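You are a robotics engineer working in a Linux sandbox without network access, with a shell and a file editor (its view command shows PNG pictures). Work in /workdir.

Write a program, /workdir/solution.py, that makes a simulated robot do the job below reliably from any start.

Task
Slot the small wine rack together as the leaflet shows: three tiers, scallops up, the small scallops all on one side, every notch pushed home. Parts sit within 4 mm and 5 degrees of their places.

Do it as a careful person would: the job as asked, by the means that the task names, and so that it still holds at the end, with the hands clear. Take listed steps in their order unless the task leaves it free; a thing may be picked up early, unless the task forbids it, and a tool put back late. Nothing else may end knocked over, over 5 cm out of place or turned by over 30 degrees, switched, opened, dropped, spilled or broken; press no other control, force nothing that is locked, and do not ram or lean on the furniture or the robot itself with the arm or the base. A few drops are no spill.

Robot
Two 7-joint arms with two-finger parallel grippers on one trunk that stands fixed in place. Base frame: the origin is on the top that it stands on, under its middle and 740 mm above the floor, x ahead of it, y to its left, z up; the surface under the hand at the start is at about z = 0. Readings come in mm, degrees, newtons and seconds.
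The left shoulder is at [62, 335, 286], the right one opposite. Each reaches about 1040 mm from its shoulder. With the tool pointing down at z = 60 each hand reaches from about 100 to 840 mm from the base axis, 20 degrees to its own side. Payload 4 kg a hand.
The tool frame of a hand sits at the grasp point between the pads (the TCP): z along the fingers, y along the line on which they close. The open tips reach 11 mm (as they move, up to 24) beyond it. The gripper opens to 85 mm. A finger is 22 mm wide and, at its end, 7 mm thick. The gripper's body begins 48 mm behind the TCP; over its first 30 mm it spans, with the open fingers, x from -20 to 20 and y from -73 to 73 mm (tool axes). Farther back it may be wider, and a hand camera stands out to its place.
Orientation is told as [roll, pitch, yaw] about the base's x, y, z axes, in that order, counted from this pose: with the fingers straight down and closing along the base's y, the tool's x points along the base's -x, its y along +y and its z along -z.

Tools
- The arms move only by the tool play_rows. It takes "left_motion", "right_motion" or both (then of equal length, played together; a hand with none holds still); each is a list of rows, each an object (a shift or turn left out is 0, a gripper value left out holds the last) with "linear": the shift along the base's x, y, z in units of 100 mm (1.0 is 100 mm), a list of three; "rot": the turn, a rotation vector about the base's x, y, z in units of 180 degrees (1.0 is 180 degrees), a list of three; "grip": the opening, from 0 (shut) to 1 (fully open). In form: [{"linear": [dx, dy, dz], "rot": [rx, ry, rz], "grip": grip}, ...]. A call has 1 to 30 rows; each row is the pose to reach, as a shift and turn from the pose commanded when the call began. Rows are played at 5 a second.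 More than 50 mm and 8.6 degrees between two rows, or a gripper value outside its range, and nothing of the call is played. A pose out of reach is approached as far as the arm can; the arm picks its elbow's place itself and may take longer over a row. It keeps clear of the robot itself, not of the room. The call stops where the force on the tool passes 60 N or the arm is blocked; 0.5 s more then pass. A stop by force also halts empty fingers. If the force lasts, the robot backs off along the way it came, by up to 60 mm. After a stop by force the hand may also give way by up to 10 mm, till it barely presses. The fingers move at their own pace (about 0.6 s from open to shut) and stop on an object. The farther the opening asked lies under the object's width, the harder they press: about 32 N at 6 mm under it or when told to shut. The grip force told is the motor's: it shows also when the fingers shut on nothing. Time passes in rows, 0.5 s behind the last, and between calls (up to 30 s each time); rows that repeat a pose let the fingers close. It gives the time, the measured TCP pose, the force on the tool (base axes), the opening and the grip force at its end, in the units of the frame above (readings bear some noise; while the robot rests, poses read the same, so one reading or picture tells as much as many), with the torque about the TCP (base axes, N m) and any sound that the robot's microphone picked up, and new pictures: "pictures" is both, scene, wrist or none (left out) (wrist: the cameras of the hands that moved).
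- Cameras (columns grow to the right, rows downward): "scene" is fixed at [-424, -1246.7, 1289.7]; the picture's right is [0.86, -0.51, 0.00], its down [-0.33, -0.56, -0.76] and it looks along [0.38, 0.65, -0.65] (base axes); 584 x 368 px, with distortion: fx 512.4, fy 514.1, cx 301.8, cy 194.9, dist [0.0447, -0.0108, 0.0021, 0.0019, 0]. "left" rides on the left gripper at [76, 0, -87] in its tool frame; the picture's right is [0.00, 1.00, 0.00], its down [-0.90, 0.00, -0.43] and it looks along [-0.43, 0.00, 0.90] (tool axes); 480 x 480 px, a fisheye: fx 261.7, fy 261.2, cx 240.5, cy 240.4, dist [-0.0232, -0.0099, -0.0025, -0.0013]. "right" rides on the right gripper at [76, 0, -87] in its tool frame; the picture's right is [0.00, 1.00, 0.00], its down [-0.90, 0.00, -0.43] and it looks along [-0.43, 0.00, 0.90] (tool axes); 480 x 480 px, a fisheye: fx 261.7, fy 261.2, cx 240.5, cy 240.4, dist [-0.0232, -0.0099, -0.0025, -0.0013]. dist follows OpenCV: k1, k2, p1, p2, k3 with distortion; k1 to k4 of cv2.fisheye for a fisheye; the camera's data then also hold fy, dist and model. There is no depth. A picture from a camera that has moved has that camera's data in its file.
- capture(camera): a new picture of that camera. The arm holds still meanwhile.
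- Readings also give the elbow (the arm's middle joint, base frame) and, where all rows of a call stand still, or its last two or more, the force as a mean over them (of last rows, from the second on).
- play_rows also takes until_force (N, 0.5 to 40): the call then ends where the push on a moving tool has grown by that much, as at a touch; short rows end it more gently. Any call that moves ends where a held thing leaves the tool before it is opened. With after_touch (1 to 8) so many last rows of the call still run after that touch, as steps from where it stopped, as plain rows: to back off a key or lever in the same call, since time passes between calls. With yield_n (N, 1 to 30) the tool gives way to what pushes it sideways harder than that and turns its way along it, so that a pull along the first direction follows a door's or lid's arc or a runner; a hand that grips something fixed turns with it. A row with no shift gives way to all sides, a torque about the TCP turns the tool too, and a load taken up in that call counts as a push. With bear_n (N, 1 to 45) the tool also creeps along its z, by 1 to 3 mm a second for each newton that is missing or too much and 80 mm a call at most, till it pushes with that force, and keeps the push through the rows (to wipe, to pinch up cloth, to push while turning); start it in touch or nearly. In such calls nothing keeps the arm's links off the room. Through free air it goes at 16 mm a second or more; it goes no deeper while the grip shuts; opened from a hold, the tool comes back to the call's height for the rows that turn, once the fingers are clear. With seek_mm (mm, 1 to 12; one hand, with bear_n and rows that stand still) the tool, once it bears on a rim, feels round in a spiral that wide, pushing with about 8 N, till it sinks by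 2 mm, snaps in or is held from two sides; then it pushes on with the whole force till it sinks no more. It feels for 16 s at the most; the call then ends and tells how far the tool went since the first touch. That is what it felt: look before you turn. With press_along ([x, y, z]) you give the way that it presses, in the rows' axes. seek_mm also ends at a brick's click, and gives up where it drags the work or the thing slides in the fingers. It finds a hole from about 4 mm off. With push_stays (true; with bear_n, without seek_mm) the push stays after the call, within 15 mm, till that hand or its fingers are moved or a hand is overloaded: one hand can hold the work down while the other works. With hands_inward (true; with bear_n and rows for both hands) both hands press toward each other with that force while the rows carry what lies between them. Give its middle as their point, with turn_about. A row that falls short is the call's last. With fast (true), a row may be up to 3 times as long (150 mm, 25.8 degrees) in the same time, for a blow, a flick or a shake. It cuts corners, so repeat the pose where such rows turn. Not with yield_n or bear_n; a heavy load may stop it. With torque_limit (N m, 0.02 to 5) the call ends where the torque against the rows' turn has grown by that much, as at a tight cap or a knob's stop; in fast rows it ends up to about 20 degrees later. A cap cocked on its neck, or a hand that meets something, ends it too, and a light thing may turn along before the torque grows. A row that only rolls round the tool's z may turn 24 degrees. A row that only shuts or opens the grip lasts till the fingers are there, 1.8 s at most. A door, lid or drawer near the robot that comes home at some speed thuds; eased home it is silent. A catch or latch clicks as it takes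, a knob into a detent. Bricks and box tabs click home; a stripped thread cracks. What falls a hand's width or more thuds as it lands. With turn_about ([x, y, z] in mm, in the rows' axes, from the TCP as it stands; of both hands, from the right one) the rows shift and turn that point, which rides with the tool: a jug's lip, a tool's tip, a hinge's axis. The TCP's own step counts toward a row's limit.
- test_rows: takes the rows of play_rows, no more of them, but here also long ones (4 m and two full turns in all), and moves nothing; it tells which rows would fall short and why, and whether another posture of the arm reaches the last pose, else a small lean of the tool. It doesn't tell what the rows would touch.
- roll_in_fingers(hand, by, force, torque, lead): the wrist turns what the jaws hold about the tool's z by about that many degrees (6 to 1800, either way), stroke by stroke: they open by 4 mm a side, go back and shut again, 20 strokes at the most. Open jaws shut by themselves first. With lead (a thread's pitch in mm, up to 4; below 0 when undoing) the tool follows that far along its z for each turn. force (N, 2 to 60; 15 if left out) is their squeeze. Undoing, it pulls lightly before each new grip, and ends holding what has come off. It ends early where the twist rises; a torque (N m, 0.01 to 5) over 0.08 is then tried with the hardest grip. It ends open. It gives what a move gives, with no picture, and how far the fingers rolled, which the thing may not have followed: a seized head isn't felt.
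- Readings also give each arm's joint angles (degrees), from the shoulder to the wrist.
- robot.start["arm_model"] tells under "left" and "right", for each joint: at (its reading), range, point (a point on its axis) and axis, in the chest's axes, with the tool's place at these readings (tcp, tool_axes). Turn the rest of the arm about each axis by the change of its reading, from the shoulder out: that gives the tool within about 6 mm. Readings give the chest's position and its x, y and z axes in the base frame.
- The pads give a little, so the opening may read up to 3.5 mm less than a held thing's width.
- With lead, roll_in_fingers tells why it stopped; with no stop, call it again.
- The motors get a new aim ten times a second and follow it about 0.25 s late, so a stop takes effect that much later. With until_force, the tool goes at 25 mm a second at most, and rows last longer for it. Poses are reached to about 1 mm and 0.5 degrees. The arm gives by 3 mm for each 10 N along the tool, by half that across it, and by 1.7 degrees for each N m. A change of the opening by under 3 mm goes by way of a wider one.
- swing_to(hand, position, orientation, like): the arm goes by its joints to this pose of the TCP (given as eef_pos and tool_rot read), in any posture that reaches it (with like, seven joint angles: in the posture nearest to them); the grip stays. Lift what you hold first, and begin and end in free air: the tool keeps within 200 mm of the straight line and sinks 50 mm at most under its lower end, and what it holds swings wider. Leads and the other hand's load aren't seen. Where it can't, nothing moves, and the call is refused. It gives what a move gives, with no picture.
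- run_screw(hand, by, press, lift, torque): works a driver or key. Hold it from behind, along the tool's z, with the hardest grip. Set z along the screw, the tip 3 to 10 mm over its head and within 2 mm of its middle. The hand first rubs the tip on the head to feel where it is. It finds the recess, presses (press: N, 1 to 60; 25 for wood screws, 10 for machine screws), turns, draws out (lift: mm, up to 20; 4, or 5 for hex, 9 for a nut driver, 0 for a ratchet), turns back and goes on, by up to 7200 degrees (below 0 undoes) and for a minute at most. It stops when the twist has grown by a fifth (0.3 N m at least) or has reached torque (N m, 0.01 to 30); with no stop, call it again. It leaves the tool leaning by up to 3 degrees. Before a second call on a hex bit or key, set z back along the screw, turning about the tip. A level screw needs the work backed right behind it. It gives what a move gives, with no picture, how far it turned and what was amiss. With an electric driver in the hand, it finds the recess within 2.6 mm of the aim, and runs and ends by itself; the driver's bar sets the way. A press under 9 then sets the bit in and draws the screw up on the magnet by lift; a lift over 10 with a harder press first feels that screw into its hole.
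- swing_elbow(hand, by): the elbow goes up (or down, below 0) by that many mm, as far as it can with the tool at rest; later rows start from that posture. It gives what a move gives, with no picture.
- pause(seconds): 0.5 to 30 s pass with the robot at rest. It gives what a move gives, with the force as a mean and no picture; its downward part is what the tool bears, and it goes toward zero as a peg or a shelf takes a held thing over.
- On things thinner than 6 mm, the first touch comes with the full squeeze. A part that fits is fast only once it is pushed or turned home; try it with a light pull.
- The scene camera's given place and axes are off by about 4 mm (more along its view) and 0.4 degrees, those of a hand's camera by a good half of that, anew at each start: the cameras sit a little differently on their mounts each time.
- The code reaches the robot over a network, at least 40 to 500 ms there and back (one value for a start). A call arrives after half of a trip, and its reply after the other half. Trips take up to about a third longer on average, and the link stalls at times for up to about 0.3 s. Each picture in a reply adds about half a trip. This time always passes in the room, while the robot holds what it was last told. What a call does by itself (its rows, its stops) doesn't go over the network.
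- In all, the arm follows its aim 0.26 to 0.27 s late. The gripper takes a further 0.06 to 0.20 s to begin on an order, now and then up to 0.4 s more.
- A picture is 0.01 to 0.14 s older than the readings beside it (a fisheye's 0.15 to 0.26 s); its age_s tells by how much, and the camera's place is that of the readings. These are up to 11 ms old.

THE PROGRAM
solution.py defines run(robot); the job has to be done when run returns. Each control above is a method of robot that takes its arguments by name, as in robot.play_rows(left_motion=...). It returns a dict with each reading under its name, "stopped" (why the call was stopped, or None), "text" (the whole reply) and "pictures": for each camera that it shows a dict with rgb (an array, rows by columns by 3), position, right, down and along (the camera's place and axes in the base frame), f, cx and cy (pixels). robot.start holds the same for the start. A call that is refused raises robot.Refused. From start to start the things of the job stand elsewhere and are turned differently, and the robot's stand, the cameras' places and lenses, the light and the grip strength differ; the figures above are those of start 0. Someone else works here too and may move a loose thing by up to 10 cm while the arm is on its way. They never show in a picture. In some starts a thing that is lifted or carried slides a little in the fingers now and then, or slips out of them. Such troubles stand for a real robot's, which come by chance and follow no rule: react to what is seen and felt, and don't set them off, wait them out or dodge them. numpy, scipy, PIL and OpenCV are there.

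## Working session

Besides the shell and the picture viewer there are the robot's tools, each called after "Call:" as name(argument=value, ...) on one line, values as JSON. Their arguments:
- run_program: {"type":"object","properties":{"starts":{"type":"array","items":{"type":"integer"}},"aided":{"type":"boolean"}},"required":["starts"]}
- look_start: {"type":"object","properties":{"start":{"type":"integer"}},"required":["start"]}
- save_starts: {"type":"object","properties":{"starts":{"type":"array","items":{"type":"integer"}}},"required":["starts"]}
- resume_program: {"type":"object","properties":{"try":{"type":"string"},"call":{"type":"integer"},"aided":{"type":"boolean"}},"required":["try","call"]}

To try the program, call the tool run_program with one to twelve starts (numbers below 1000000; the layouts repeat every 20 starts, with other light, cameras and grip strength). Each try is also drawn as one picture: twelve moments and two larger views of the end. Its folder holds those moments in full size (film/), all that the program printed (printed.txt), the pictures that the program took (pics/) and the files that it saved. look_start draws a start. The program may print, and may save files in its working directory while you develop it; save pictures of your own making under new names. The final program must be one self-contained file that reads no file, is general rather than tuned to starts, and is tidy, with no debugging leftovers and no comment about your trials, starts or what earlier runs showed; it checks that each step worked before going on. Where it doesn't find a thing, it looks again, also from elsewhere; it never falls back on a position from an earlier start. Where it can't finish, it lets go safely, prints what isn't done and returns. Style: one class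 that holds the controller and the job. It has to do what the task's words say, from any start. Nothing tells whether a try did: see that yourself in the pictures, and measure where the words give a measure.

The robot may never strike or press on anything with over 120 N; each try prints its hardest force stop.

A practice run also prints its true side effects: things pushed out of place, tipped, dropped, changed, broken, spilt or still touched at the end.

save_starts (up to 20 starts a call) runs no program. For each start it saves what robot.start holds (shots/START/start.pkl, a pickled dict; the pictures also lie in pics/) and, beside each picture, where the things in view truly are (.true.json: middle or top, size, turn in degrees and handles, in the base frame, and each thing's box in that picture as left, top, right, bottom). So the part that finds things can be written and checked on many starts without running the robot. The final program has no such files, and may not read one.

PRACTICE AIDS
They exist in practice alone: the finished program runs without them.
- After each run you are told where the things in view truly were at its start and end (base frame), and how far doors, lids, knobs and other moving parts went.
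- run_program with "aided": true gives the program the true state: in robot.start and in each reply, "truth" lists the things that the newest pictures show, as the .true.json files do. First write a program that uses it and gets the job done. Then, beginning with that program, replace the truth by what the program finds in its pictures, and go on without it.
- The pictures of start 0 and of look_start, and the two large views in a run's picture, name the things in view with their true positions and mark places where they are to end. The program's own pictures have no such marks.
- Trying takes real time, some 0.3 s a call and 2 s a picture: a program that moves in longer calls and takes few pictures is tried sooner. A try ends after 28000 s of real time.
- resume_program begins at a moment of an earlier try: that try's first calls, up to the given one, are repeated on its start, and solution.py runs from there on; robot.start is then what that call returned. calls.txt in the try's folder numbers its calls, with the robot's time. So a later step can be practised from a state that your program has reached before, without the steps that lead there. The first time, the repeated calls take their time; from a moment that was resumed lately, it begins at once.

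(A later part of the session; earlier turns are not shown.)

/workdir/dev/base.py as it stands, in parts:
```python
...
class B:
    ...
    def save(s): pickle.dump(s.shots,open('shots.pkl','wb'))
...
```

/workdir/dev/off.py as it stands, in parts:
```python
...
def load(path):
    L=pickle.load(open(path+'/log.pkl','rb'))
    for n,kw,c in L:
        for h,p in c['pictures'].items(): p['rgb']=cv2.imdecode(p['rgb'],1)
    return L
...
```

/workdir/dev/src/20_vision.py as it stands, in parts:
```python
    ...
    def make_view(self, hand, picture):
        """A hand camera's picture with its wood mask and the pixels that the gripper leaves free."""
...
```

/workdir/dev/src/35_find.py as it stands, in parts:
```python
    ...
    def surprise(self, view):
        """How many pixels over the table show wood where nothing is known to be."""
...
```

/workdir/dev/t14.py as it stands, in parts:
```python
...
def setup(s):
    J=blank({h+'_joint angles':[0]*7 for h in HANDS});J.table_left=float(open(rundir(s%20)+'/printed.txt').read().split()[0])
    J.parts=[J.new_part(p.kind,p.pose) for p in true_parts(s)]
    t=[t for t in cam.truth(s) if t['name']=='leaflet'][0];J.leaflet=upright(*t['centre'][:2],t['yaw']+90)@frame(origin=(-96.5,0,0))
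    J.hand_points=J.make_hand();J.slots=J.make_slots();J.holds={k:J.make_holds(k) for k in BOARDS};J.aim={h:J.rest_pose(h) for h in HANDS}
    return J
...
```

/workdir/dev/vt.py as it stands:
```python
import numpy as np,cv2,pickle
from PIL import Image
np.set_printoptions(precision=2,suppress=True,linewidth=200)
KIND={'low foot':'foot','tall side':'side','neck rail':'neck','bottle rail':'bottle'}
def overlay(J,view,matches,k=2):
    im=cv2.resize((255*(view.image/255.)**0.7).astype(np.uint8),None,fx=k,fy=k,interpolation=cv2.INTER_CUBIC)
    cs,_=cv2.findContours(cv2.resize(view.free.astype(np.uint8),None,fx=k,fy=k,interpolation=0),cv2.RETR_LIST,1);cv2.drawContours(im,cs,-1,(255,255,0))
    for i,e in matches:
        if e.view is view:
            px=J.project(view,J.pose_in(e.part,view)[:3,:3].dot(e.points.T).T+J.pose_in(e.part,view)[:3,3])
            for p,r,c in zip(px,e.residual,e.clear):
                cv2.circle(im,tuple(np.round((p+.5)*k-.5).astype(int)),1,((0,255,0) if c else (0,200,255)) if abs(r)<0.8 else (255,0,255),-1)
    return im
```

Call:
run_program(starts=[1,2,3,4])

```text
start 1: the program ran to its end; ended at 109 s after 38 calls; force stops 0; side effects: wrack foot0 is still touched; picture: runs/008_start1/film.png
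truly, at the start (base frame, mm): low foot middle [358.0, 195.0, 17.0], turned -7.0 degrees; low foot middle [330.0, 29.0, 17.0], turned 30.0 degrees; neck rail middle [329.0, 274.0, 22.0], turned -11.0 degrees; bottle rail middle [320.0, 335.0, 22.0], turned 0.0 degrees; tall side middle [275.0, -163.0, 51.0], turned 1.0 degrees; tall side middle [302.0, -215.0, 51.0], turned 4.0 degrees; neck rail middle [248.0, 387.0, 22.0], turned -4.0 degrees; bottle rail middle [303.0, 432.0, 22.0], turned 0.0 degrees; tall side middle [353.0, -265.0, 51.0], turned -3.0 degrees; tall side middle [407.0, -372.0, 51.0], turned -2.0 degrees; neck rail middle [390.0, 490.0, 22.0], turned 6.0 degrees; bottle rail middle [380.0, 604.0, 22.0], turned -176.0 degrees; leaflet middle [589.0, 162.0, 133.0], turned -87.0 degrees
truly, at the end (base frame, mm): low foot middle [423.0, 60.0, 67.0], turned -90.0 degrees; low foot middle [199.0, 59.0, 17.0], turned 90.0 degrees; neck rail middle [329.0, 274.0, 22.0], turned -11.0 degrees; bottle rail middle [320.0, 335.0, 22.0], turned 0.0 degrees; tall side middle [275.0, -163.0, 51.0], turned 1.0 degrees; tall side middle [302.0, -215.0, 51.0], turned 4.0 degrees; neck rail middle [248.0, 387.0, 22.0], turned -4.0 degrees; bottle rail middle [303.0, 432.0, 22.0], turned 0.0 degrees; tall side middle [353.0, -265.0, 51.0], turned -3.0 degrees; tall side middle [407.0, -372.0, 51.0], turned -2.0 degrees; neck rail middle [390.0, 490.0, 22.0], turned 6.0 degrees; bottle rail middle [380.0, 604.0, 22.0], turned -176.0 degrees; leaflet middle [589.0, 162.0, 133.0], turned -87.0 degrees; hanging loop middle [360.0, -620.0, 27.0], turned -90.0 degrees; candle sleeve middle [222.0, -654.0, 29.0], turned -90.0 degrees; candle sleeve middle [288.0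, -687.0, 29.0], turned -90.0 degrees
survey 20.7 12 [('s', 353, -265), ('s', 407, -372), ('s', 275, -163), ('s', 302, -215), ('n', 329, 274), ('b', 320, 335), ('n', 248, 387), ('b', 303, 432), ('n', 390, 490), ('b', 380, 604), ('f', 330, 29), ('f', 358, 195)] 0.75
MOVE 20.7 foot left [329.7  29. ] -> [198.  60.   0.] slot hold [ 0. 29.] 0 1.1
  pick 37.5 [-0.3 -0.1  0. ] 0.81 surprise 126
  held [-0.1 -0.6 -0.6  0.1 -0.4  0.1] 0.76 55 w 18.3
  down 50.4 [0.4 0.2 0.3] [ 0.5  0.1 -0.   0.1 -0.1  0.3] [-0.7, -0.4, 0.2]
  held [ 0.3 -0.6 -0.9  0.1 -0.7  0. ] 0.79 56 w 18.3
  misfit 52.5 [0.5 0.5 0.1]
MOVE 55.6 foot left [358.  194.9] -> [422.1  60.5   0. ] slot hold [ 0. 29.] 0 3.0
  pick 60.1 [-0.4 -0.7 -0.1] 0.71 surprise 287
survey 80.8 12 [('s', 353, -265), ('s', 408, -372), ('s', 275, -162), ('s', 302, -215), ('n', 329, 274), ('n', 248, 387), ('b', 303, 432), ('b', 320, 335), ('n', 389, 490), ('b', 380, 604), ('f', 358, 195)] 0.77
MOVE 80.8 foot left [358.  194.9] -> [422.1  60.5   0. ] slot hold [ 0. 29.] 0 3.0
  pick 95.6 [-0.8 -0.6 -0.1] 0.73 surprise 221
  held [ 0.5 -0.7 -0.4  0.1 -0.3 -0. ] 0.8 59 w 17.9
Not finished: place failed

start 2: the program ran to its end; ended at 1588 s after 370 calls; force stops 0; side effects: none; picture: runs/008_start2/film.png
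truly, at the start (base frame, mm): low foot middle [280.0, -20.0, 17.0], turned 140.0 degrees; low foot middle [284.0, -167.0, 17.0], turned -19.0 degrees; neck rail middle [239.0, 122.0, 22.0], turned -8.0 degrees; bottle rail middle [352.0, 183.0, 22.0], turned 0.0 degrees; tall side middle [343.0, -284.0, 51.0], turned 13.0 degrees; tall side middle [292.0, -364.0, 51.0], turned -4.0 degrees; neck rail middle [315.0, 241.0, 22.0], turned 1.0 degrees; bottle rail middle [326.0, 282.0, 22.0], turned 0.0 degrees; tall side middle [258.0, -417.0, 51.0], turned -3.0 degrees; tall side middle [382.0, -498.0, 51.0], turned -10.0 degrees; neck rail middle [321.0, 340.0, 22.0], turned 9.0 degrees; bottle rail middle [424.0, 414.0, 22.0], turned 0.0 degrees; leaflet middle [580.0, -111.0, 133.0], turned -95.0 degrees
truly, at the end (base frame, mm): low foot middle [423.0, -50.0, 17.0], turned 90.0 degrees; low foot middle [200.0, -50.0, 17.0], turned -90.0 degrees; neck rail middle [239.0, 122.0, 22.0], turned -8.0 degrees; bottle rail middle [352.0, 183.0, 22.0], turned 0.0 degrees; tall side middle [343.0, -284.0, 51.0], turned 13.0 degrees; tall side middle [292.0, -364.0, 51.0], turned -4.0 degrees; neck rail middle [315.0, 241.0, 22.0], turned 1.0 degrees; bottle rail middle [326.0, 282.0, 22.0], turned 0.0 degrees; tall side middle [258.0, -417.0, 51.0], turned -3.0 degrees; tall side middle [382.0, -498.0, 51.0], turned -10.0 degrees; neck rail middle [321.0, 340.0, 22.0], turned 9.0 degrees; bottle rail middle [424.0, 414.0, 22.0], turned 0.0 degrees; hanging loop middle [360.0, -770.0, 27.0], turned -90.0 degrees; candle sleeve middle [222.0, -804.0, 29.0], turned -90.0 degrees
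 424, 414)] 0.77
MOVE 1284.1 neck right [239.5 121.7] -> [310.4  28.2  11.6] slot hold [ 0.  33.2] 0 2.9
  pick 1303.6 [-0.1 -0.4 -0. ] 0.85 surprise 572
survey 1327.6 12 [('s', 382, -498), ('s', 258, -418), ('s', 343, -284), ('s', 292, -364), ('n', 240, 121), ('b', 326, 282), ('n', 315, 240), ('b', 352, 183), ('n', 321, 340), ('b', 424, 414)] 0.78
MOVE 1327.6 neck right [239.5 121.4] -> [310.4  28.2  11.6] slot hold [ 0.  33.2] 0 2.9
  pick 1344.3 [-0.5 -0.5 -0. ] 0.88 surprise 577
survey 1368.3 12 [('s', 382, -499), ('s', 343, -284), ('s', 258, -418), ('s', 292, -364), ('n', 239, 122), ('b', 326, 282), ('b', 352, 183), ('n', 315, 241), ('n', 321, 340), ('b', 424, 414)] 0.77
MOVE 1368.3 neck left [239.3 121.6] -> [310.4  28.2  11.6] slot hold [ 0.  33.2] 0 2.9
  pick 1381.7 [-0.1 -0.6 -0. ] 0.89 surprise 544
survey 1405.8 12 [('s', 382, -498), ('s', 258, -418), ('s', 343, -284), ('s', 292, -364), ('b', 326, 281), ('n', 239, 122), ('b', 352, 183), ('n', 315, 240), ('n', 321, 340), ('b', 424, 414)] 0.76
MOVE 1405.8 neck left [239.4 121.5] -> [310.4  28.2  11.6] slot hold [ 0.  33.2] 0 2.9
  pick 1421.9 [-0.2 -0.3  0. ] 0.87 surprise 512
survey 1446.2 12 [('s', 382, -498), ('s', 343, -284), ('s', 258, -418), ('s', 292, -364), ('n', 239, 121), ('b', 326, 281), ('n', 315, 240), ('b', 352, 183), ('n', 321, 340), ('b', 424, 414)] 0.78
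MOVE 1446.2 neck left [239.4 121.4] -> [310.4  28.2  11.6] slot hold [ 0.  33.2] 0 2.9
  pick 1462.2 [-0.3 -0.4 -0. ] 0.89 surprise 515
survey 1487.2 12 [('s', 382, -498), ('s', 258, -418), ('s', 343, -284), ('s', 292, -364), ('n', 239, 121), ('b', 326, 281), ('n', 315, 240), ('b', 352, 182), ('n', 321, 340), ('b', 424, 414)] 0.78
MOVE 1487.2 neck right [239.4 121.4] -> [310.4  28.2  11.6] slot hold [ 0.  33.2] 0 2.9
  pick 1503.8 [ 0.1 -0.2  0. ] 0.82 surprise 570
survey 1527.6 12 [('s', 382, -498), ('s', 258, -418), ('s', 343, -284), ('s', 291, -364), ('n', 239, 122), ('b', 326, 281), ('n', 315, 240), ('b', 352, 183), ('n', 321, 340), ('b', 424, 414)] 0.77
MOVE 1527.6 neck right [239.2 121.5] -> [310.4  28.2  11.6] slot hold [ 0.  33.2] 0 2.9
  pick 1546.3 [-0.  -0.3  0. ] 0.82 surprise 555
survey 1570.4 12 [('s', 382, -498), ('s', 258, -417), ('s', 343, -284), ('s', 292, -364), ('n', 239, 122), ('b', 326, 282), ('n', 315, 241), ('b', 352, 183), ('n', 321, 340), ('b', 424, 414)] 0.77
MOVE 1570.4 neck left [239.3 121.6] -> [310.4  28.2  11.6] slot hold [ 0.  33.2] 0 2.9
  pick 1584.5 [ 0.  -0.6  0. ] 0.88 surprise 554
done 1588.2

start 3: the program ran to its end; ended at 2646 s after 573 calls; force stops 0; side effects: none; picture: runs/008_start3/film.png
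truly, at the start (base frame, mm): low foot middle [306.0, 240.0, 17.0], turned -165.0 degrees; low foot middle [281.0, 56.0, 17.0], turned 18.0 degrees; neck rail middle [357.0, 611.0, 22.0], turned -5.0 degrees; bottle rail middle [320.0, 335.0, 22.0], turned 0.0 degrees; tall side middle [227.0, -113.0, 51.0], turned 2.0 degrees; tall side middle [375.0, -173.0, 51.0], turned -5.0 degrees; neck rail middle [298.0, 383.0, 22.0], turned 5.0 degrees; bottle rail middle [330.0, 433.0, 22.0], turned 2.0 degrees; tall side middle [304.0, -261.0, 51.0], turned -1.0 degrees; tall side middle [430.0, -358.0, 51.0], turned -15.0 degrees; neck rail middle [336.0, 485.0, 22.0], turned -5.0 degrees; bottle rail middle [378.0, 549.0, 22.0], turned 4.0 degrees; leaflet middle [619.0, 100.0, 133.0], turned -90.0 degrees
truly, at the end (base frame, mm): low foot middle [197.0, 60.0, 17.0], turned -90.0 degrees; low foot middle [423.0, 59.0, 17.0], turned 90.0 degrees; neck rail middle [357.0, 611.0, 22.0], turned -5.0 degrees; bottle rail middle [320.0, 335.0, 22.0], turned 0.0 degrees; tall side middle [227.0, -113.0, 51.0], turned 2.0 degrees; tall side middle [375.0, -173.0, 51.0], turned -5.0 degrees; neck rail middle [298.0, 383.0, 22.0], turned 5.0 degrees; bottle rail middle [330.0, 433.0, 22.0], turned 2.0 degrees; tall side middle [304.0, -261.0, 51.0], turned -1.0 degrees; tall side middle [430.0, -358.0, 51.0], turned -15.0 degrees; neck rail middle [336.0, 485.0, 22.0], turned -5.0 degrees; bottle rail middle [378.0, 549.0, 22.0], turned 4.0 degrees; hanging loop middle [360.0, -620.0, 27.0], turned -90.0 degrees; candle sleeve middle [222.0, -654.0, 29.0], turned -90.0 degrees; candle sleeve middle [288.0, -687.0, 29.0], turned -90.0 degrees; brass crown middle [380.0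, -700.0, 12.0], turned -90.0 degrees
34), ('n', 298, 383), ('b', 320, 335), ('n', 336, 485), ('b', 378, 549), ('n', 358, 611)] 0.76
  ASTRAY 2474.0 left [-0.3 27.9 -0.8 -0.3 -0.   0. ] [-142.2, -24.3, -88.6, 93.4, -24.5, 87.7, 55.0]
  ASTRAY 2474.0 right [ 1.4 49.4  0.   0.4  0.1 -0.1] [175.3, -40.8, 89.9, 81.3, 41.1, 96.3, -79.6]
survey 2481.8 12 [('s', 375, -172), ('s', 304, -261), ('s', 430, -358), ('s', 227, -113), ('b', 320, 335), ('b', 330, 434), ('n', 298, 383), ('b', 378, 549), ('n', 336, 485), ('n', 358, 611)] 0.74
MOVE 2481.8 bottle left [319.8 335.1] -> [309.9 -18.9  11.6] slot hold [ 0.  33.2] 0 4.0
  pick 2503.5 [-0.2 -0.3 -0. ] 0.83 surprise 452
  ASTRAY 2510.8 left [ 19.4  92.2   0.4   0.1  -0.3 -70. ] [-124.5, -25.4, -62.2, 112.8, -22.4, 80.7, -1.4]
  ASTRAY 2510.8 right [ 21.4 100.4   0.    0.    0.2 -75.8] [175.4, -31.4, 91.2, 98.3, 31.9, 82.2, -12.9]
survey 2526.9 11 [('s', 304, -261), ('s', 375, -172), ('s', 227, -113), ('b', 330, 434), ('n', 298, 383), ('b', 320, 335), ('b', 378, 549), ('n', 336, 485), ('n', 357, 611)] 0.78
  ASTRAY 2543.6 left [-0.6 28.2  0.1 -0.2  0.  -0.2] [-141.9, -24.9, -87.7, 93.7, -25.0, 87.8, 55.3]
  ASTRAY 2543.6 right [ 0.9 49.4  0.1  0.6 -0.1  0.2] [175.2, -41.7, 88.4, 81.3, 42.0, 96.9, -80.7]
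survey 2551.3 12 [('s', 375, -172), ('s', 304, -261), ('s', 430, -358), ('s', 227, -113), ('b', 330, 434), ('b', 320, 335), ('n', 298, 383), ('b', 378, 549), ('n', 336, 485), ('n', 357, 612)] 0.73
MOVE 2551.3 bottle left [319.8 335.4] -> [309.9 -18.9  11.6] slot hold [ 0.  33.2] 0 4.0
  pick 2572.3 [-0.2 -0.8 -0. ] 0.79 surprise 565
  ASTRAY 2579.5 left [ 20.6  91.9   0.   -0.1  -0.2 -69.7] [-124.6, -25.3, -62.3, 112.7, -22.5, 80.6, -1.1]
  ASTRAY 2579.5 right [ 21.4  99.2  -1.1   0.1   0.5 -76.1] [175.4, -31.6, 90.9, 98.1, 32.1, 82.3, -12.9]
survey 2595.7 11 [('s', 304, -261), ('s', 375, -173), ('s', 227, -113), ('b', 330, 433), ('b', 320, 335), ('n', 298, 383), ('b', 378, 549), ('n', 336, 485), ('n', 358, 611)] 0.77
  ASTRAY 2614.2 left [ 0.4 28.6 -0.2  0.   0.  -0.2] [-141.7, -25.0, -87.6, 93.5, -25.0, 87.7, 55.2]
  ASTRAY 2614.2 right [-0.1 50.7  0.5 -0.   0.1  0.1] [175.4, -37.5, 94.8, 81.4, 37.5, 93.9, -76.4]
survey 2621.9 12 [('s', 375, -173), ('s', 304, -261), ('s', 430, -358), ('s', 227, -113), ('b', 330, 433), ('n', 298, 383), ('b', 320, 335), ('b', 378, 549), ('n', 336, 485), ('n', 357, 611)] 0.76
MOVE 2621.9 bottle left [319.9 335. ] -> [309.9 -18.9  11.6] slot hold [ 0.  33.2] 0 4.0
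  pick 2642.5 [-0.2 -0.4 -0. ] 0.8 surprise 556
done 2645.9

start 4: the program ran to its end; ended at 1375 s after 380 calls; force stops 0; side effects: none; picture: runs/008_start4/film.png
truly, at the start (base frame, mm): low foot middle [346.0, 60.0, 17.0], turned 177.0 degrees; low foot middle [350.0, -9.0, 17.0], turned 7.0 degrees; neck rail middle [320.0, 285.0, 22.0], turned 0.0 degrees; bottle rail middle [318.0, 330.0, 22.0], turned -2.0 degrees; tall side middle [262.0, -106.0, 51.0], turned -12.0 degrees; tall side middle [230.0, -190.0, 51.0], turned 17.0 degrees; neck rail middle [291.0, 407.0, 22.0], turned -2.0 degrees; bottle rail middle [290.0, 165.0, 22.0], turned 177.0 degrees; tall side middle [334.0, -268.0, 51.0], turned -4.0 degrees; tall side middle [245.0, -359.0, 51.0], turned 2.0 degrees; neck rail middle [360.0, 501.0, 22.0], turned -172.0 degrees; bottle rail middle [292.0, 619.0, 22.0], turned -10.0 degrees; leaflet middle [589.0, 24.0, 133.0], turned -84.0 degrees
truly, at the end (base frame, mm): low foot middle [197.0, 100.0, 17.0], turned 90.0 degrees; low foot middle [423.0, 101.0, 17.0], turned 90.0 degrees; neck rail middle [320.0, 285.0, 22.0], turned 0.0 degrees; bottle rail middle [318.0, 330.0, 22.0], turned -2.0 degrees; tall side middle [262.0, -106.0, 51.0], turned -12.0 degrees; tall side middle [230.0, -190.0, 51.0], turned 17.0 degrees; neck rail middle [291.0, 407.0, 22.0], turned -2.0 degrees; bottle rail middle [560.0, 440.0, 22.0], turned 90.0 degrees; tall side middle [334.0, -268.0, 51.0], turned -4.0 degrees; tall side middle [245.0, -359.0, 51.0], turned 2.0 degrees; neck rail middle [360.0, 501.0, 22.0], turned -172.0 degrees; bottle rail middle [292.0, 619.0, 22.0], turned -10.0 degrees; hanging loop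 middle [360.0, -620.0, 27.0], turned -90.0 degrees; candle sleeve middle [222.0, -654.0, 29.0], turned -90.0 degrees; candle sleeve middle [288.0, -687.0, 29.0], turned -90.0 degrees; brass crown middle [380.0, -700.0, 12.0], turned -90.0 degrees
's', 245, -358), ('s', 262, -106), ('s', 231, -190), ('b', 318, 330), ('n', 291, 407), ('n', 320, 285), ('n', 360, 501), ('b', 292, 619), ('b', 561, 439)] 0.66
MOVE 1224.1 bottle left [318.2 329.8] -> [310.7  21.7  11.6] slot hold [ 0.  33.2] 0 4.3
  pick 1239.0 [-0.3 -0.1  0. ] 0.77 surprise 668
  ASTRAY 1245.5 left [ 20.2  93.1   0.2   0.1  -0.3 -70. ] [-136.0, -36.8, -58.5, 112.8, -30.5, 88.9, 14.2]
  ASTRAY 1245.5 right [ 21.7 101.2   1.2  -0.1   0.2 -77.2] [175.5, -31.5, 91.3, 98.4, 32.1, 82.2, -11.7]
survey 1259.3 12 [('s', 334, -269), ('s', 245, -359), ('s', 263, -107), ('s', 231, -190), ('b', 318, 329), ('n', 291, 406), ('n', 320, 285), ('n', 360, 501), ('b', 292, 619), ('b', 559, 439)] 0.73
MOVE 1259.3 neck left [319.9 284.8] -> [310.2 178.7  11.6] slot hold [ 0.  33.2] 0 4.1
  pick 1272.8 [-0.2 -0.  -0. ] 0.86 surprise 493
  ASTRAY 1279.3 left [ 20.1  90.3   0.   -0.2  -0.3 -70.2] [-135.0, -34.8, -59.6, 112.6, -29.5, 87.5, 11.9]
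  ASTRAY 1279.3 right [ 22.6 100.4  -0.7   0.2   0.3 -76.2] [175.3, -29.1, 94.2, 98.0, 29.4, 80.7, -9.3]
survey 1293.2 12 [('s', 333, -269), ('s', 245, -359), ('s', 262, -106), ('s', 230, -190), ('b', 318, 330), ('n', 291, 407), ('n', 320, 285), ('n', 360, 501), ('b', 292, 619), ('b', 561, 439)] 0.78
MOVE 1293.2 neck left [319.9 285.1] -> [310.2 178.7  11.6] slot hold [ 0.  33.2] 0 4.0
  pick 1304.8 [-0.2 -0.2 -0.1] 0.84 surprise 408
  ASTRAY 1311.3 left [ 18.2  93.    0.2  -0.2  -0.3 -70.3] [-134.4, -35.1, -58.8, 113.1, -29.5, 87.7, 12.2]
  ASTRAY 1311.3 right [ 20.2 101.   -0.6  -0.1  -0.2 -77.5] [175.7, -30.6, 92.5, 97.9, 30.8, 82.1, -10.2]
survey 1325.2 12 [('s', 333, -268), ('s', 245, -358), ('s', 262, -106), ('s', 230, -190), ('b', 318, 330), ('n', 291, 407), ('n', 320, 285), ('n', 360, 501), ('b', 292, 619), ('b', 561, 439)] 0.77
MOVE 1325.2 bottle left [318.2 329.8] -> [310.7  21.7  11.6] slot hold [ 0.  33.2] 0 4.3
  pick 1338.7 [-0.2 -0.1 -0. ] 0.76 surprise 656
  ASTRAY 1345.1 left [ 19.2  90.8  -0.1  -0.3  -0.2 -70. ] [-135.7, -35.6, -58.9, 112.8, -30.0, 88.2, 13.4]
  ASTRAY 1345.1 right [ 21.   99.8  -0.1   0.3   0.3 -74.8] [175.4, -28.7, 94.5, 98.3, 29.1, 80.2, -10.6]
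survey 1359.0 12 [('s', 333, -268), ('s', 245, -358), ('s', 263, -106), ('s', 230, -190), ('b', 318, 330), ('n', 291, 406), ('n', 320, 285), ('n', 361, 501), ('b', 293, 619), ('b', 561, 439)] 0.79
MOVE 1359.0 bottle left [318.4 329.6] -> [310.7  21.7  11.6] slot hold [ 0.  33.2] 0 4.3
  pick 1371.9 [-0.5  0.   0. ] 0.8 surprise 749
done 1374.9
```

```bash
cd /workdir/dev; cat >> off.py <<'EOF'
def load_some(path,idx):
    L=pickle.load(open(path+'/log.pkl','rb'))
    return L
def view_at(J,L,i,h):
    c=L[i][2];J.state=c;p=dict(c['pictures'][h])
    if p['rgb'].ndim<3: p['rgb']=cv2.imdecode(p['rgb'],1)
    return J.make_view(h,p)
def at_time(L,t): return [i for i,(n,k,c) in enumerate(L) if abs(c.get('time',-9)-t)<.05 and c['pictures']][0]
def g(v): return (255*(v.image/255.)**.7).astype(np.uint8)
EOF
head -12 ../runs/008_start2/printed.txt | cut -c1-200; head -22 ../runs/008_start3/printed.txt | cut -c1-200; python - <<'EOF'
from t14 import *
import re
L=load_some('../runs/008_start1',0)
for n,k,c in L[-8:]: print(n,c.get('time'),c.get('stopped'),c.get('left_eef_pos'),c.get('left_grip_width'),c.get('left_joint angles'),list(c['pictures']))
ims=[]
for s in(1,2,3,4):
    L=load_some(f'../runs/008_start{s}',0);J=setup(s)
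    t=float(re.search(r'pick ([\d.]+)',open(f'../runs/008_start{s}/printed.txt').read()).group(1));i=at_time(L,t);h=list(L[i][2]['pictures'])[0]
    v=view_at(J,L,i,h);print(J.surprise(v));im=g(v);im[J.surprise_mask>0]=(0,255,0);ims.append(im)
Image.fromarray(np.hstack(ims)).save('../view/a.png')
L=load_some('../runs/008_start3',0)
for n,k,c in L[:60]:
    if 'time' in c: print(c['time'],c['left_eef_pos'],np.round(c['left_joint angles']).astype(int),'|',c['right_eef_pos'],np.round(c['right_joint angles']).astype(int))
EOF
```

```text
survey 29.4 12 [('s', 343, -284), ('s', 382, -498), ('s', 258, -418), ('s', 291, -364), ('n', 239, 122), ('b', 352, 183), ('b', 326, 281), ('n', 315, 240), ('n', 321, 340), ('b', 424, 414), ('f', 280,
MOVE 29.4 foot left [279.9 -20. ] -> [422. -50.   0.] slot hold [ 0. 29.] 0 1.1
  pick 44.2 [-0.2 -0.  -0.1] 0.73 surprise 0
  held [ 0.  -0.5 -0.3  0.   0.  -0. ] 0.7 57 w 17.9
  down 62.3 [ 0.3 -0.  -0.2] [-0.5  1.  -0.   0.  -0.  -0.2] [-0.5, -0.2, 0.0]
  held [ 0.2 -0.5 -0.5  0.  -0.2 -0. ] 0.74 57 w 17.9
  misfit 65.1 [0.5 1.5 0.1]
MOVE 69.1 foot left [ 284.2 -167.5] -> [199. -51.   0.] slot hold [ 0. 29.] 0 2.6
  pick 73.5 [ 0.6  0.3 -0. ] 0.81 surprise 0
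  held [-0.5 -0.5 -0.7  0.  -0.1  0. ] 0.72 57 w 17.9
  down 88.4 [-0.3 -0.6 -0.1] [-0.6 -0.5  0.2  0.   0.  -0.2] [-0.1, -0.7, -1.1]
  held [ 0.1 -0.5 -0.5  0.  -0.1  0. ] 0.72 57 w 17.9
survey 23.8 12 [('s', 304, -261), ('s', 375, -172), ('s', 227, -113), ('s', 430, -358), ('b', 330, 433), ('n', 298, 383), ('b', 320, 335), ('b', 378, 549), ('n', 336, 485), ('n', 357, 611), ('f', 281,
MOVE 23.8 foot left [280.8  55.6] -> [422.  60.   0.] slot hold [ 0. 29.] 0 1.1
  pick 42.8 [ 0.2 -0.3  0.1] 0.73 surprise 0
  held [-0.3 -0.5 -0.6  0.  -0.4 -0. ] 0.76 58 w 18.1
  down 59.0 [ 0.4 -0.  -0.1] [ 0.7  0.1  0.4 -0.1  0.  -0.1] [-0.5, -0.3, 0.9]
  held [ 0.2 -0.6 -0.4  0.  -0.5 -0. ] 0.74 58 w 18.1
  misfit 61.7 [0.6 0.1 0.5]
MOVE 65.3 foot right [306.  239.9] -> [198.   59.8   0. ] slot hold [ 0. 29.] 0 3.4
  pick 77.8 [-0.2 -0.2 -0.2] 0.68 surprise 25
  held [ 0.1 -0.5 -0.9  0.1 -0.5  0. ] 0.74 57 w 17.9
  down 93.1 [-0.1  0.4  0. ] [ 0.3  0.5 -0.2 -0.2 -0.1  0. ] [0.7, 1.2, 4.4]
  held [ 0.3 -0.5 -0.9  0.1 -0.7 -0. ] 0.74 57 w 17.9
  misfit 95.8 [0.1 0.4 0.8]
MOVE 99.4 bottle left [319.7 335. ] -> [309.9 -18.9  11.6] slot hold [ 0.  33.2] 0 4.0
  pick 108.0 [ 0.2 -0.  -0. ] 0.82 surprise 508
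survey 132.2 12 [('s', 304, -261), ('s', 375, -173), ('s', 227, -113), ('s', 430, -358), ('b', 330, 434), ('n', 298, 383), ('b', 320, 335), ('b', 378, 549), ('n', 336, 485), ('n', 357, 611)] 0.75
MOVE 132.2 bottle left [319.9 335.1] -> [309.9 -18.9  11.6] slot hold [ 0.  33.2] 0 4.0
  pick 145.1 [-0.1 -0.2 -0.1] 0.82 surprise 549
  ASTRAY 152.4 left [ 19.4  91.6   0.3  -0.1  -0.  -70.2] [-35.8, -6.8, -3.9, 114.2, -0.6, 72.6, -38.2]
  ASTRAY 152.4 right [ 22.3 100.3  -1.1   0.3   0.3 -76.2] [175.2, -33.2, 89.1, 98.1, 33.4, 83.3, -14.2]
survey 168.7 11 [('s', 304, -261), ('s', 375, -172), ('s', 227, -113), ('b', 330, 434), ('n', 298, 383), ('b', 320, 335), ('b', 378, 549), ('n', 336, 485), ('n', 358, 611)] 0.79
  ASTRAY 186.8 left [ 0.  29.1  0.   0.  -0.2  0.1] [-49.9, 6.9, -31.0, 94.2, 3.6, 80.2, 18.6]
play_rows 99.9 None [357.9, 193.7, 29.0] 26.8 [24.2, 33.3, -0.1, 128.7, 0.2, 18.1, -17.1] []
play_rows 101.3 None [358.0, 193.7, 29.2] 17.9 [24.2, 33.3, -0.2, 128.7, 0.2, 18.1, -17.1] []
play_rows 102.8 None [357.1, 194.2, 59.5] 17.9 [24.2, 28.3, -0.2, 127.7, 0.1, 24.1, -17.1] []
play_rows 106.4 None [422.8, 59.9, 79.3] 17.9 [21.1, 38.5, -23.3, 102.6, 21.2, 43.3, 34.2] ['left']
pause 108.6 None [422.8, 59.9, 79.4] 17.9 [21.1, 38.5, -23.3, 102.6, 21.2, 43.3, 34.2] []
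capture None None None None None ['left']
capture None None None None None ['right']
capture None None None None None ['scene']
90
0
0
0
0.0 [435.2, 550.9, 278.7] [  -7   20   34   90  -12   73 -138] | [376.2, -4.3, 267.3] [ 45  22  -1  87   0  71 134]
4.1 [280.2, 432.4, 299.8] [ -1  -9  20 116   3  73 -70] | [280.2, -40.7, 300.1] [60  8  9 99 -1 73 39]
8.7 [254.7, 549.5, 299.9] [ -2  -3  46 110   2  72  46] | [255.5, 78.3, 299.6] [ 78  21  20  83  -7  77 -58]
11.7 [254.9, 431.3, 300.2] [  8 -14  27 118   6  74  17] | [254.3, -40.2, 301.0] [ 74   6  21 101  -3  73 -53]
14.6 [255.1, 313.0, 299.0] [ 13 -15   6 120   2  75  -7] | [254.8, -157.7, 301.0] [ 73  -7  28 114   3  73 -46]
17.5 [254.5, 195.9, 300.1] [ 20  -9 -12 116  -2  73 -31] | [255.1, -275.2, 299.9] [ 67 -20  35 120  12  76 -36]
20.4 [254.7, 78.4, 300.0] [ 29   4 -24 105   2  72 -54] | [255.0, -394.2, 299.9] [ 63 -31  48 120  22  82 -23]
23.8 [255.4, 136.9, 180.3] [ 25   7 -21 126   3  47 -48] | [255.1, -335.6, 180.0] [ 73 -15  63 139  18  49 -23]
35.4 [255.5, 136.9, 180.5] [ 25   7 -21 126   3  47 -48] | [329.5, -500.8, 329.8] [ 73 -26  77 102  26  85   0]
40.9 [278.5, 62.9, 139.6] [ 11  29 -53 118  31  48  65] | [329.4, -500.7, 329.8] [ 73 -26  77 102  26  85   0]
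42.8 [280.3, 55.8, 140.2] [ 10  31 -57 117  34  50  76] | [329.5, -500.7, 329.8] [ 73 -26  77 102  26  85   0]
44.8 [280.3, 55.8, 75.3] [ 17  38 -48 121  44  40  67] | [329.5, -500.7, 329.8] [ 73 -26  77 102  26  85   0]
47.7 [280.6, 56.1, 29.4] [ 23  42 -40 123  52  33  60] | [329.5, -500.7, 329.8] [ 73 -26  77 102  26  85   0]
49.4 [280.6, 56.0, 29.6] [ 23  42 -40 123  52  33  61] | [329.5, -500.7, 329.8] [ 73 -26  77 102  26  85   0]
51.1 [280.6, 56.5, 59.9] [ 19  39 -45 122  47  38  65] | [329.5, -500.6, 329.8] [ 73 -26  77 102  26  85   0]
54.8 [422.4, 59.9, 79.9] [ 18  40 -29 102  26  45  30] | [329.5, -500.7, 329.8] [ 73 -26  77 102  26  85   0]
57.7 [423.4, 59.7, 32.6] [ 20  45 -26 104  29  38  28] | [329.5, -500.7, 329.8] [ 73 -26  77 102  26  85   0]
59.0 [422.6, 59.3, 32.5] [ 20  44 -26 104  29  38  28] | [329.5, -500.7, 329.8] [ 73 -26  77 102  26  85   0]
60.6 [422.7, 59.0, 30.0] [ 20  45 -25 104  29  38  28] | [329.5, -500.7, 329.8] [ 73 -26  77 102  26  85   0]
61.7 [422.6, 59.2, 30.0] [ 20  45 -25 104  29  38  28] | [329.5, -500.7, 329.8] [ 73 -26  77 102  26  85   0]
63.4 [422.6, 59.1, 29.9] [ 20  45 -25 104  29  38  28] | [329.5, -500.7, 329.8] [ 73 -26  77 102  26  85   0]
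65.3 [422.7, 60.2, 86.0] [ 17  39 -29 102  26  45  31] | [329.5, -500.7, 329.8] [ 73 -26  77 102  26  85   0]
70.5 [329.0, 539.8, 330.4] [-40   4  -2  98   0  78  38] | [329.5, -500.6, 329.8] [ 73 -26  77 102  26  85   0]
77.8 [329.0, 539.7, 330.3] [-40   4  -2  98   0  78  38] | [305.4, 238.9, 138.6] [ 84  54  41  60 -33  76 -32]
79.7 [329.1, 539.7, 330.3] [-40   4  -2  98   0  78  38] | [306.2, 239.4, 75.8] [ 84  58  40  64 -36  69 -30]
82.6 [329.1, 539.7, 330.3] [-40   4  -2  98   0  78  38] | [306.4, 239.3, 29.3] [ 83  62  38  66 -37  64 -29]
84.5 [329.1, 539.7, 330.3] [-40   4  -2  98   0  78  38] | [305.9, 240.0, 29.3] [ 83  62  38  66 -37  64 -29]
86.2 [329.1, 539.7, 330.3] [-40   4  -2  98   0  78  38] | [306.0, 239.3, 59.3] [ 84  60  40  65 -37  67 -30]
90.2 [329.1, 539.7, 330.3] [-40   4  -2  98   0  78  38] | [198.0, 60.0, 79.6] [ 85  33  21 111 -19  39  38]
93.1 [329.1, 539.7, 330.3] [-40   4  -2  98   0  78  38] | [196.9, 59.8, 32.1] [ 84  39  18 113 -22  31  40]
94.7 [329.1, 539.7, 330.3] [-40   4  -2  98   0  78  38] | [196.8, 60.2, 29.1] [ 83  39  18 113 -22  31  40]
95.8 [329.1, 539.7, 330.3] [-40   4  -2  98   0  78  38] | [197.0, 60.0, 30.0] [ 83  39  18 113 -22  31  40]
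97.5 [329.1, 539.7, 330.3] [-40   4  -2  98   0  78  38] | [197.0, 60.0, 30.1] [ 83  39  18 113 -22  31  40]
99.4 [329.1, 539.7, 330.3] [-40   4  -2  98   0  78  38] | [197.4, 59.6, 85.5] [ 86  32  22 111 -18  39  37]
104.9 [329.1, 539.7, 330.4] [-40   4  -2  98   0  78  38] | [329.4, -500.3, 330.5] [ 52   0  86 102   0  78  35]
108.0 [319.2, 334.6, 140.3] [-16  10 -17 133   5  37  -4] | [329.3, -500.4, 330.6] [ 52   0  86 102   0  78  35]
113.2 [279.3, 431.9, 299.6] [-26  -8  -1 115   0  73 -65] | [280.0, -40.3, 300.5] [77  9 29 99 -4 74 43]
117.8 [255.0, 549.7, 299.8] [-28  -1  20 109   0  72  48] | [254.8, 78.0, 300.3] [ 92  23  41  84 -15  79 -50]
120.9 [255.0, 431.5, 300.0] [-22 -11   4 118   1  74  26] | [255.5, -40.8, 299.8] [ 93   7  42 102  -5  73 -49]
123.8 [254.9, 313.8, 300.1] [-15 -15 -14 120  -4  75   2] | [254.7, -157.8, 300.4] [ 93 -10  45 114   7  73 -52]
126.8 [254.6, 195.2, 300.7] [ -9 -10 -35 115  -6  74 -24] | [254.6, -276.2, 300.5] [ 86 -26  44 121  18  79 -49]
129.7 [254.9, 78.3, 299.9] [  3   6 -53 104   5  72 -58] | [255.6, -394.7, 299.8] [ 79 -41  48 120  29  90 -39]
132.2 [254.7, 136.2, 300.0] [ -6  -3 -47 110  -2  72 -40] | [255.2, -335.3, 299.4] [ 82 -34  46 121  24  84 -44]
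141.6 [254.8, 136.2, 299.9] [ -6  -3 -47 110  -2  72 -40] | [330.1, -499.3, 330.1] [ 85 -45  64 102  40  98 -22]
145.1 [319.7, 336.0, 139.7] [-24  11 -26 133   8  37  -8] | [330.1, -499.2, 330.2] [ 85 -45  64 102  40  98 -22]
150.3 [279.4, 431.6, 299.7] [-36  -8  -9 115  -1  73 -63] | [279.9, -39.4, 300.9] [172 -33  87 100  33  84   0]
152.4 [274.4, 458.3, 299.7] [-36  -7  -4 114  -1  73 -38] | [277.3, -22.4, 301.1] [175 -33  89  98  33  83 -14]
156.8 [254.7, 431.0, 300.8] [-25 -12   2 118   0  74  27] | [255.0, -40.2, 299.9] [172 -16 103 102  16  74 -73]
160.2 [254.7, 313.7, 300.1] [-18 -16 -16 120  -4  75   4] | [256.0, -157.6, 300.1] [122 -19  62 114  17  76 -66]
163.2 [254.7, 195.4, 299.8] [-13 -11 -38 115  -7  73 -22] | [255.2, -276.4, 300.3] [106 -37  48 120  26  87 -66]
166.2 [255.1, 77.5, 300.0] [  0   7 -58 104   7  72 -60] | [254.0, -394.3, 301.1] [ 94 -52  43 120  33 101 -57]
168.7 [255.0, 136.8, 299.8] [-11  -4 -52 110  -3  72 -39] | [255.2, -334.7, 300.1] [100 -44  45 121  30  93 -63]
178.1 [379.9, 136.7, 340.0] [ -8  14 -50  89  11  82 -42] | [380.2, -335.6, 340.3] [116 -43  65 100  38  99 -51]
181.0 [379.8, 254.9, 340.3] [-30   6 -47  96   4  80 -18] | [379.6, -217.4, 339.7] [134 -35  75  98  34  92 -61]
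184.0 [380.1, 371.9, 339.7] [-43   4 -37  97   2  80   5] | [380.3, -98.6, 340.4] [160 -33  90  89  33  91 -69]
186.8 [380.0, 461.8, 340.0] [-50   7 -31  94   4  80  19] | [380.7, -31.5, 340.0] [176 -38  94  81  39  95 -78]
192.3 [300.0, 373.9, 340.4] [-54 -10 -35 108  -6  81 -69] | [299.8, -98.0, 339.5] [160 -40  70  99  37  96  -1]
195.4 [300.6, 196.2, 340.9] [ -52  -12  -66  103  -10   82 -102] | [300.4, -275.0, 340.0] [125 -47  50 109  35 103  12]
209.6 [300.6, 196.3, 340.9] [ -52  -12  -66  103  -10   82 -102] | [330.3, -499.5, 330.1] [ 87 -46  64 102  41 100 -24]
214.3 [319.9, 335.5, 140.1] [-54  22 -65 132  29  42 -32] | [330.3, -499.4, 330.0] [ 87 -46  64 102  41 100 -24]
```

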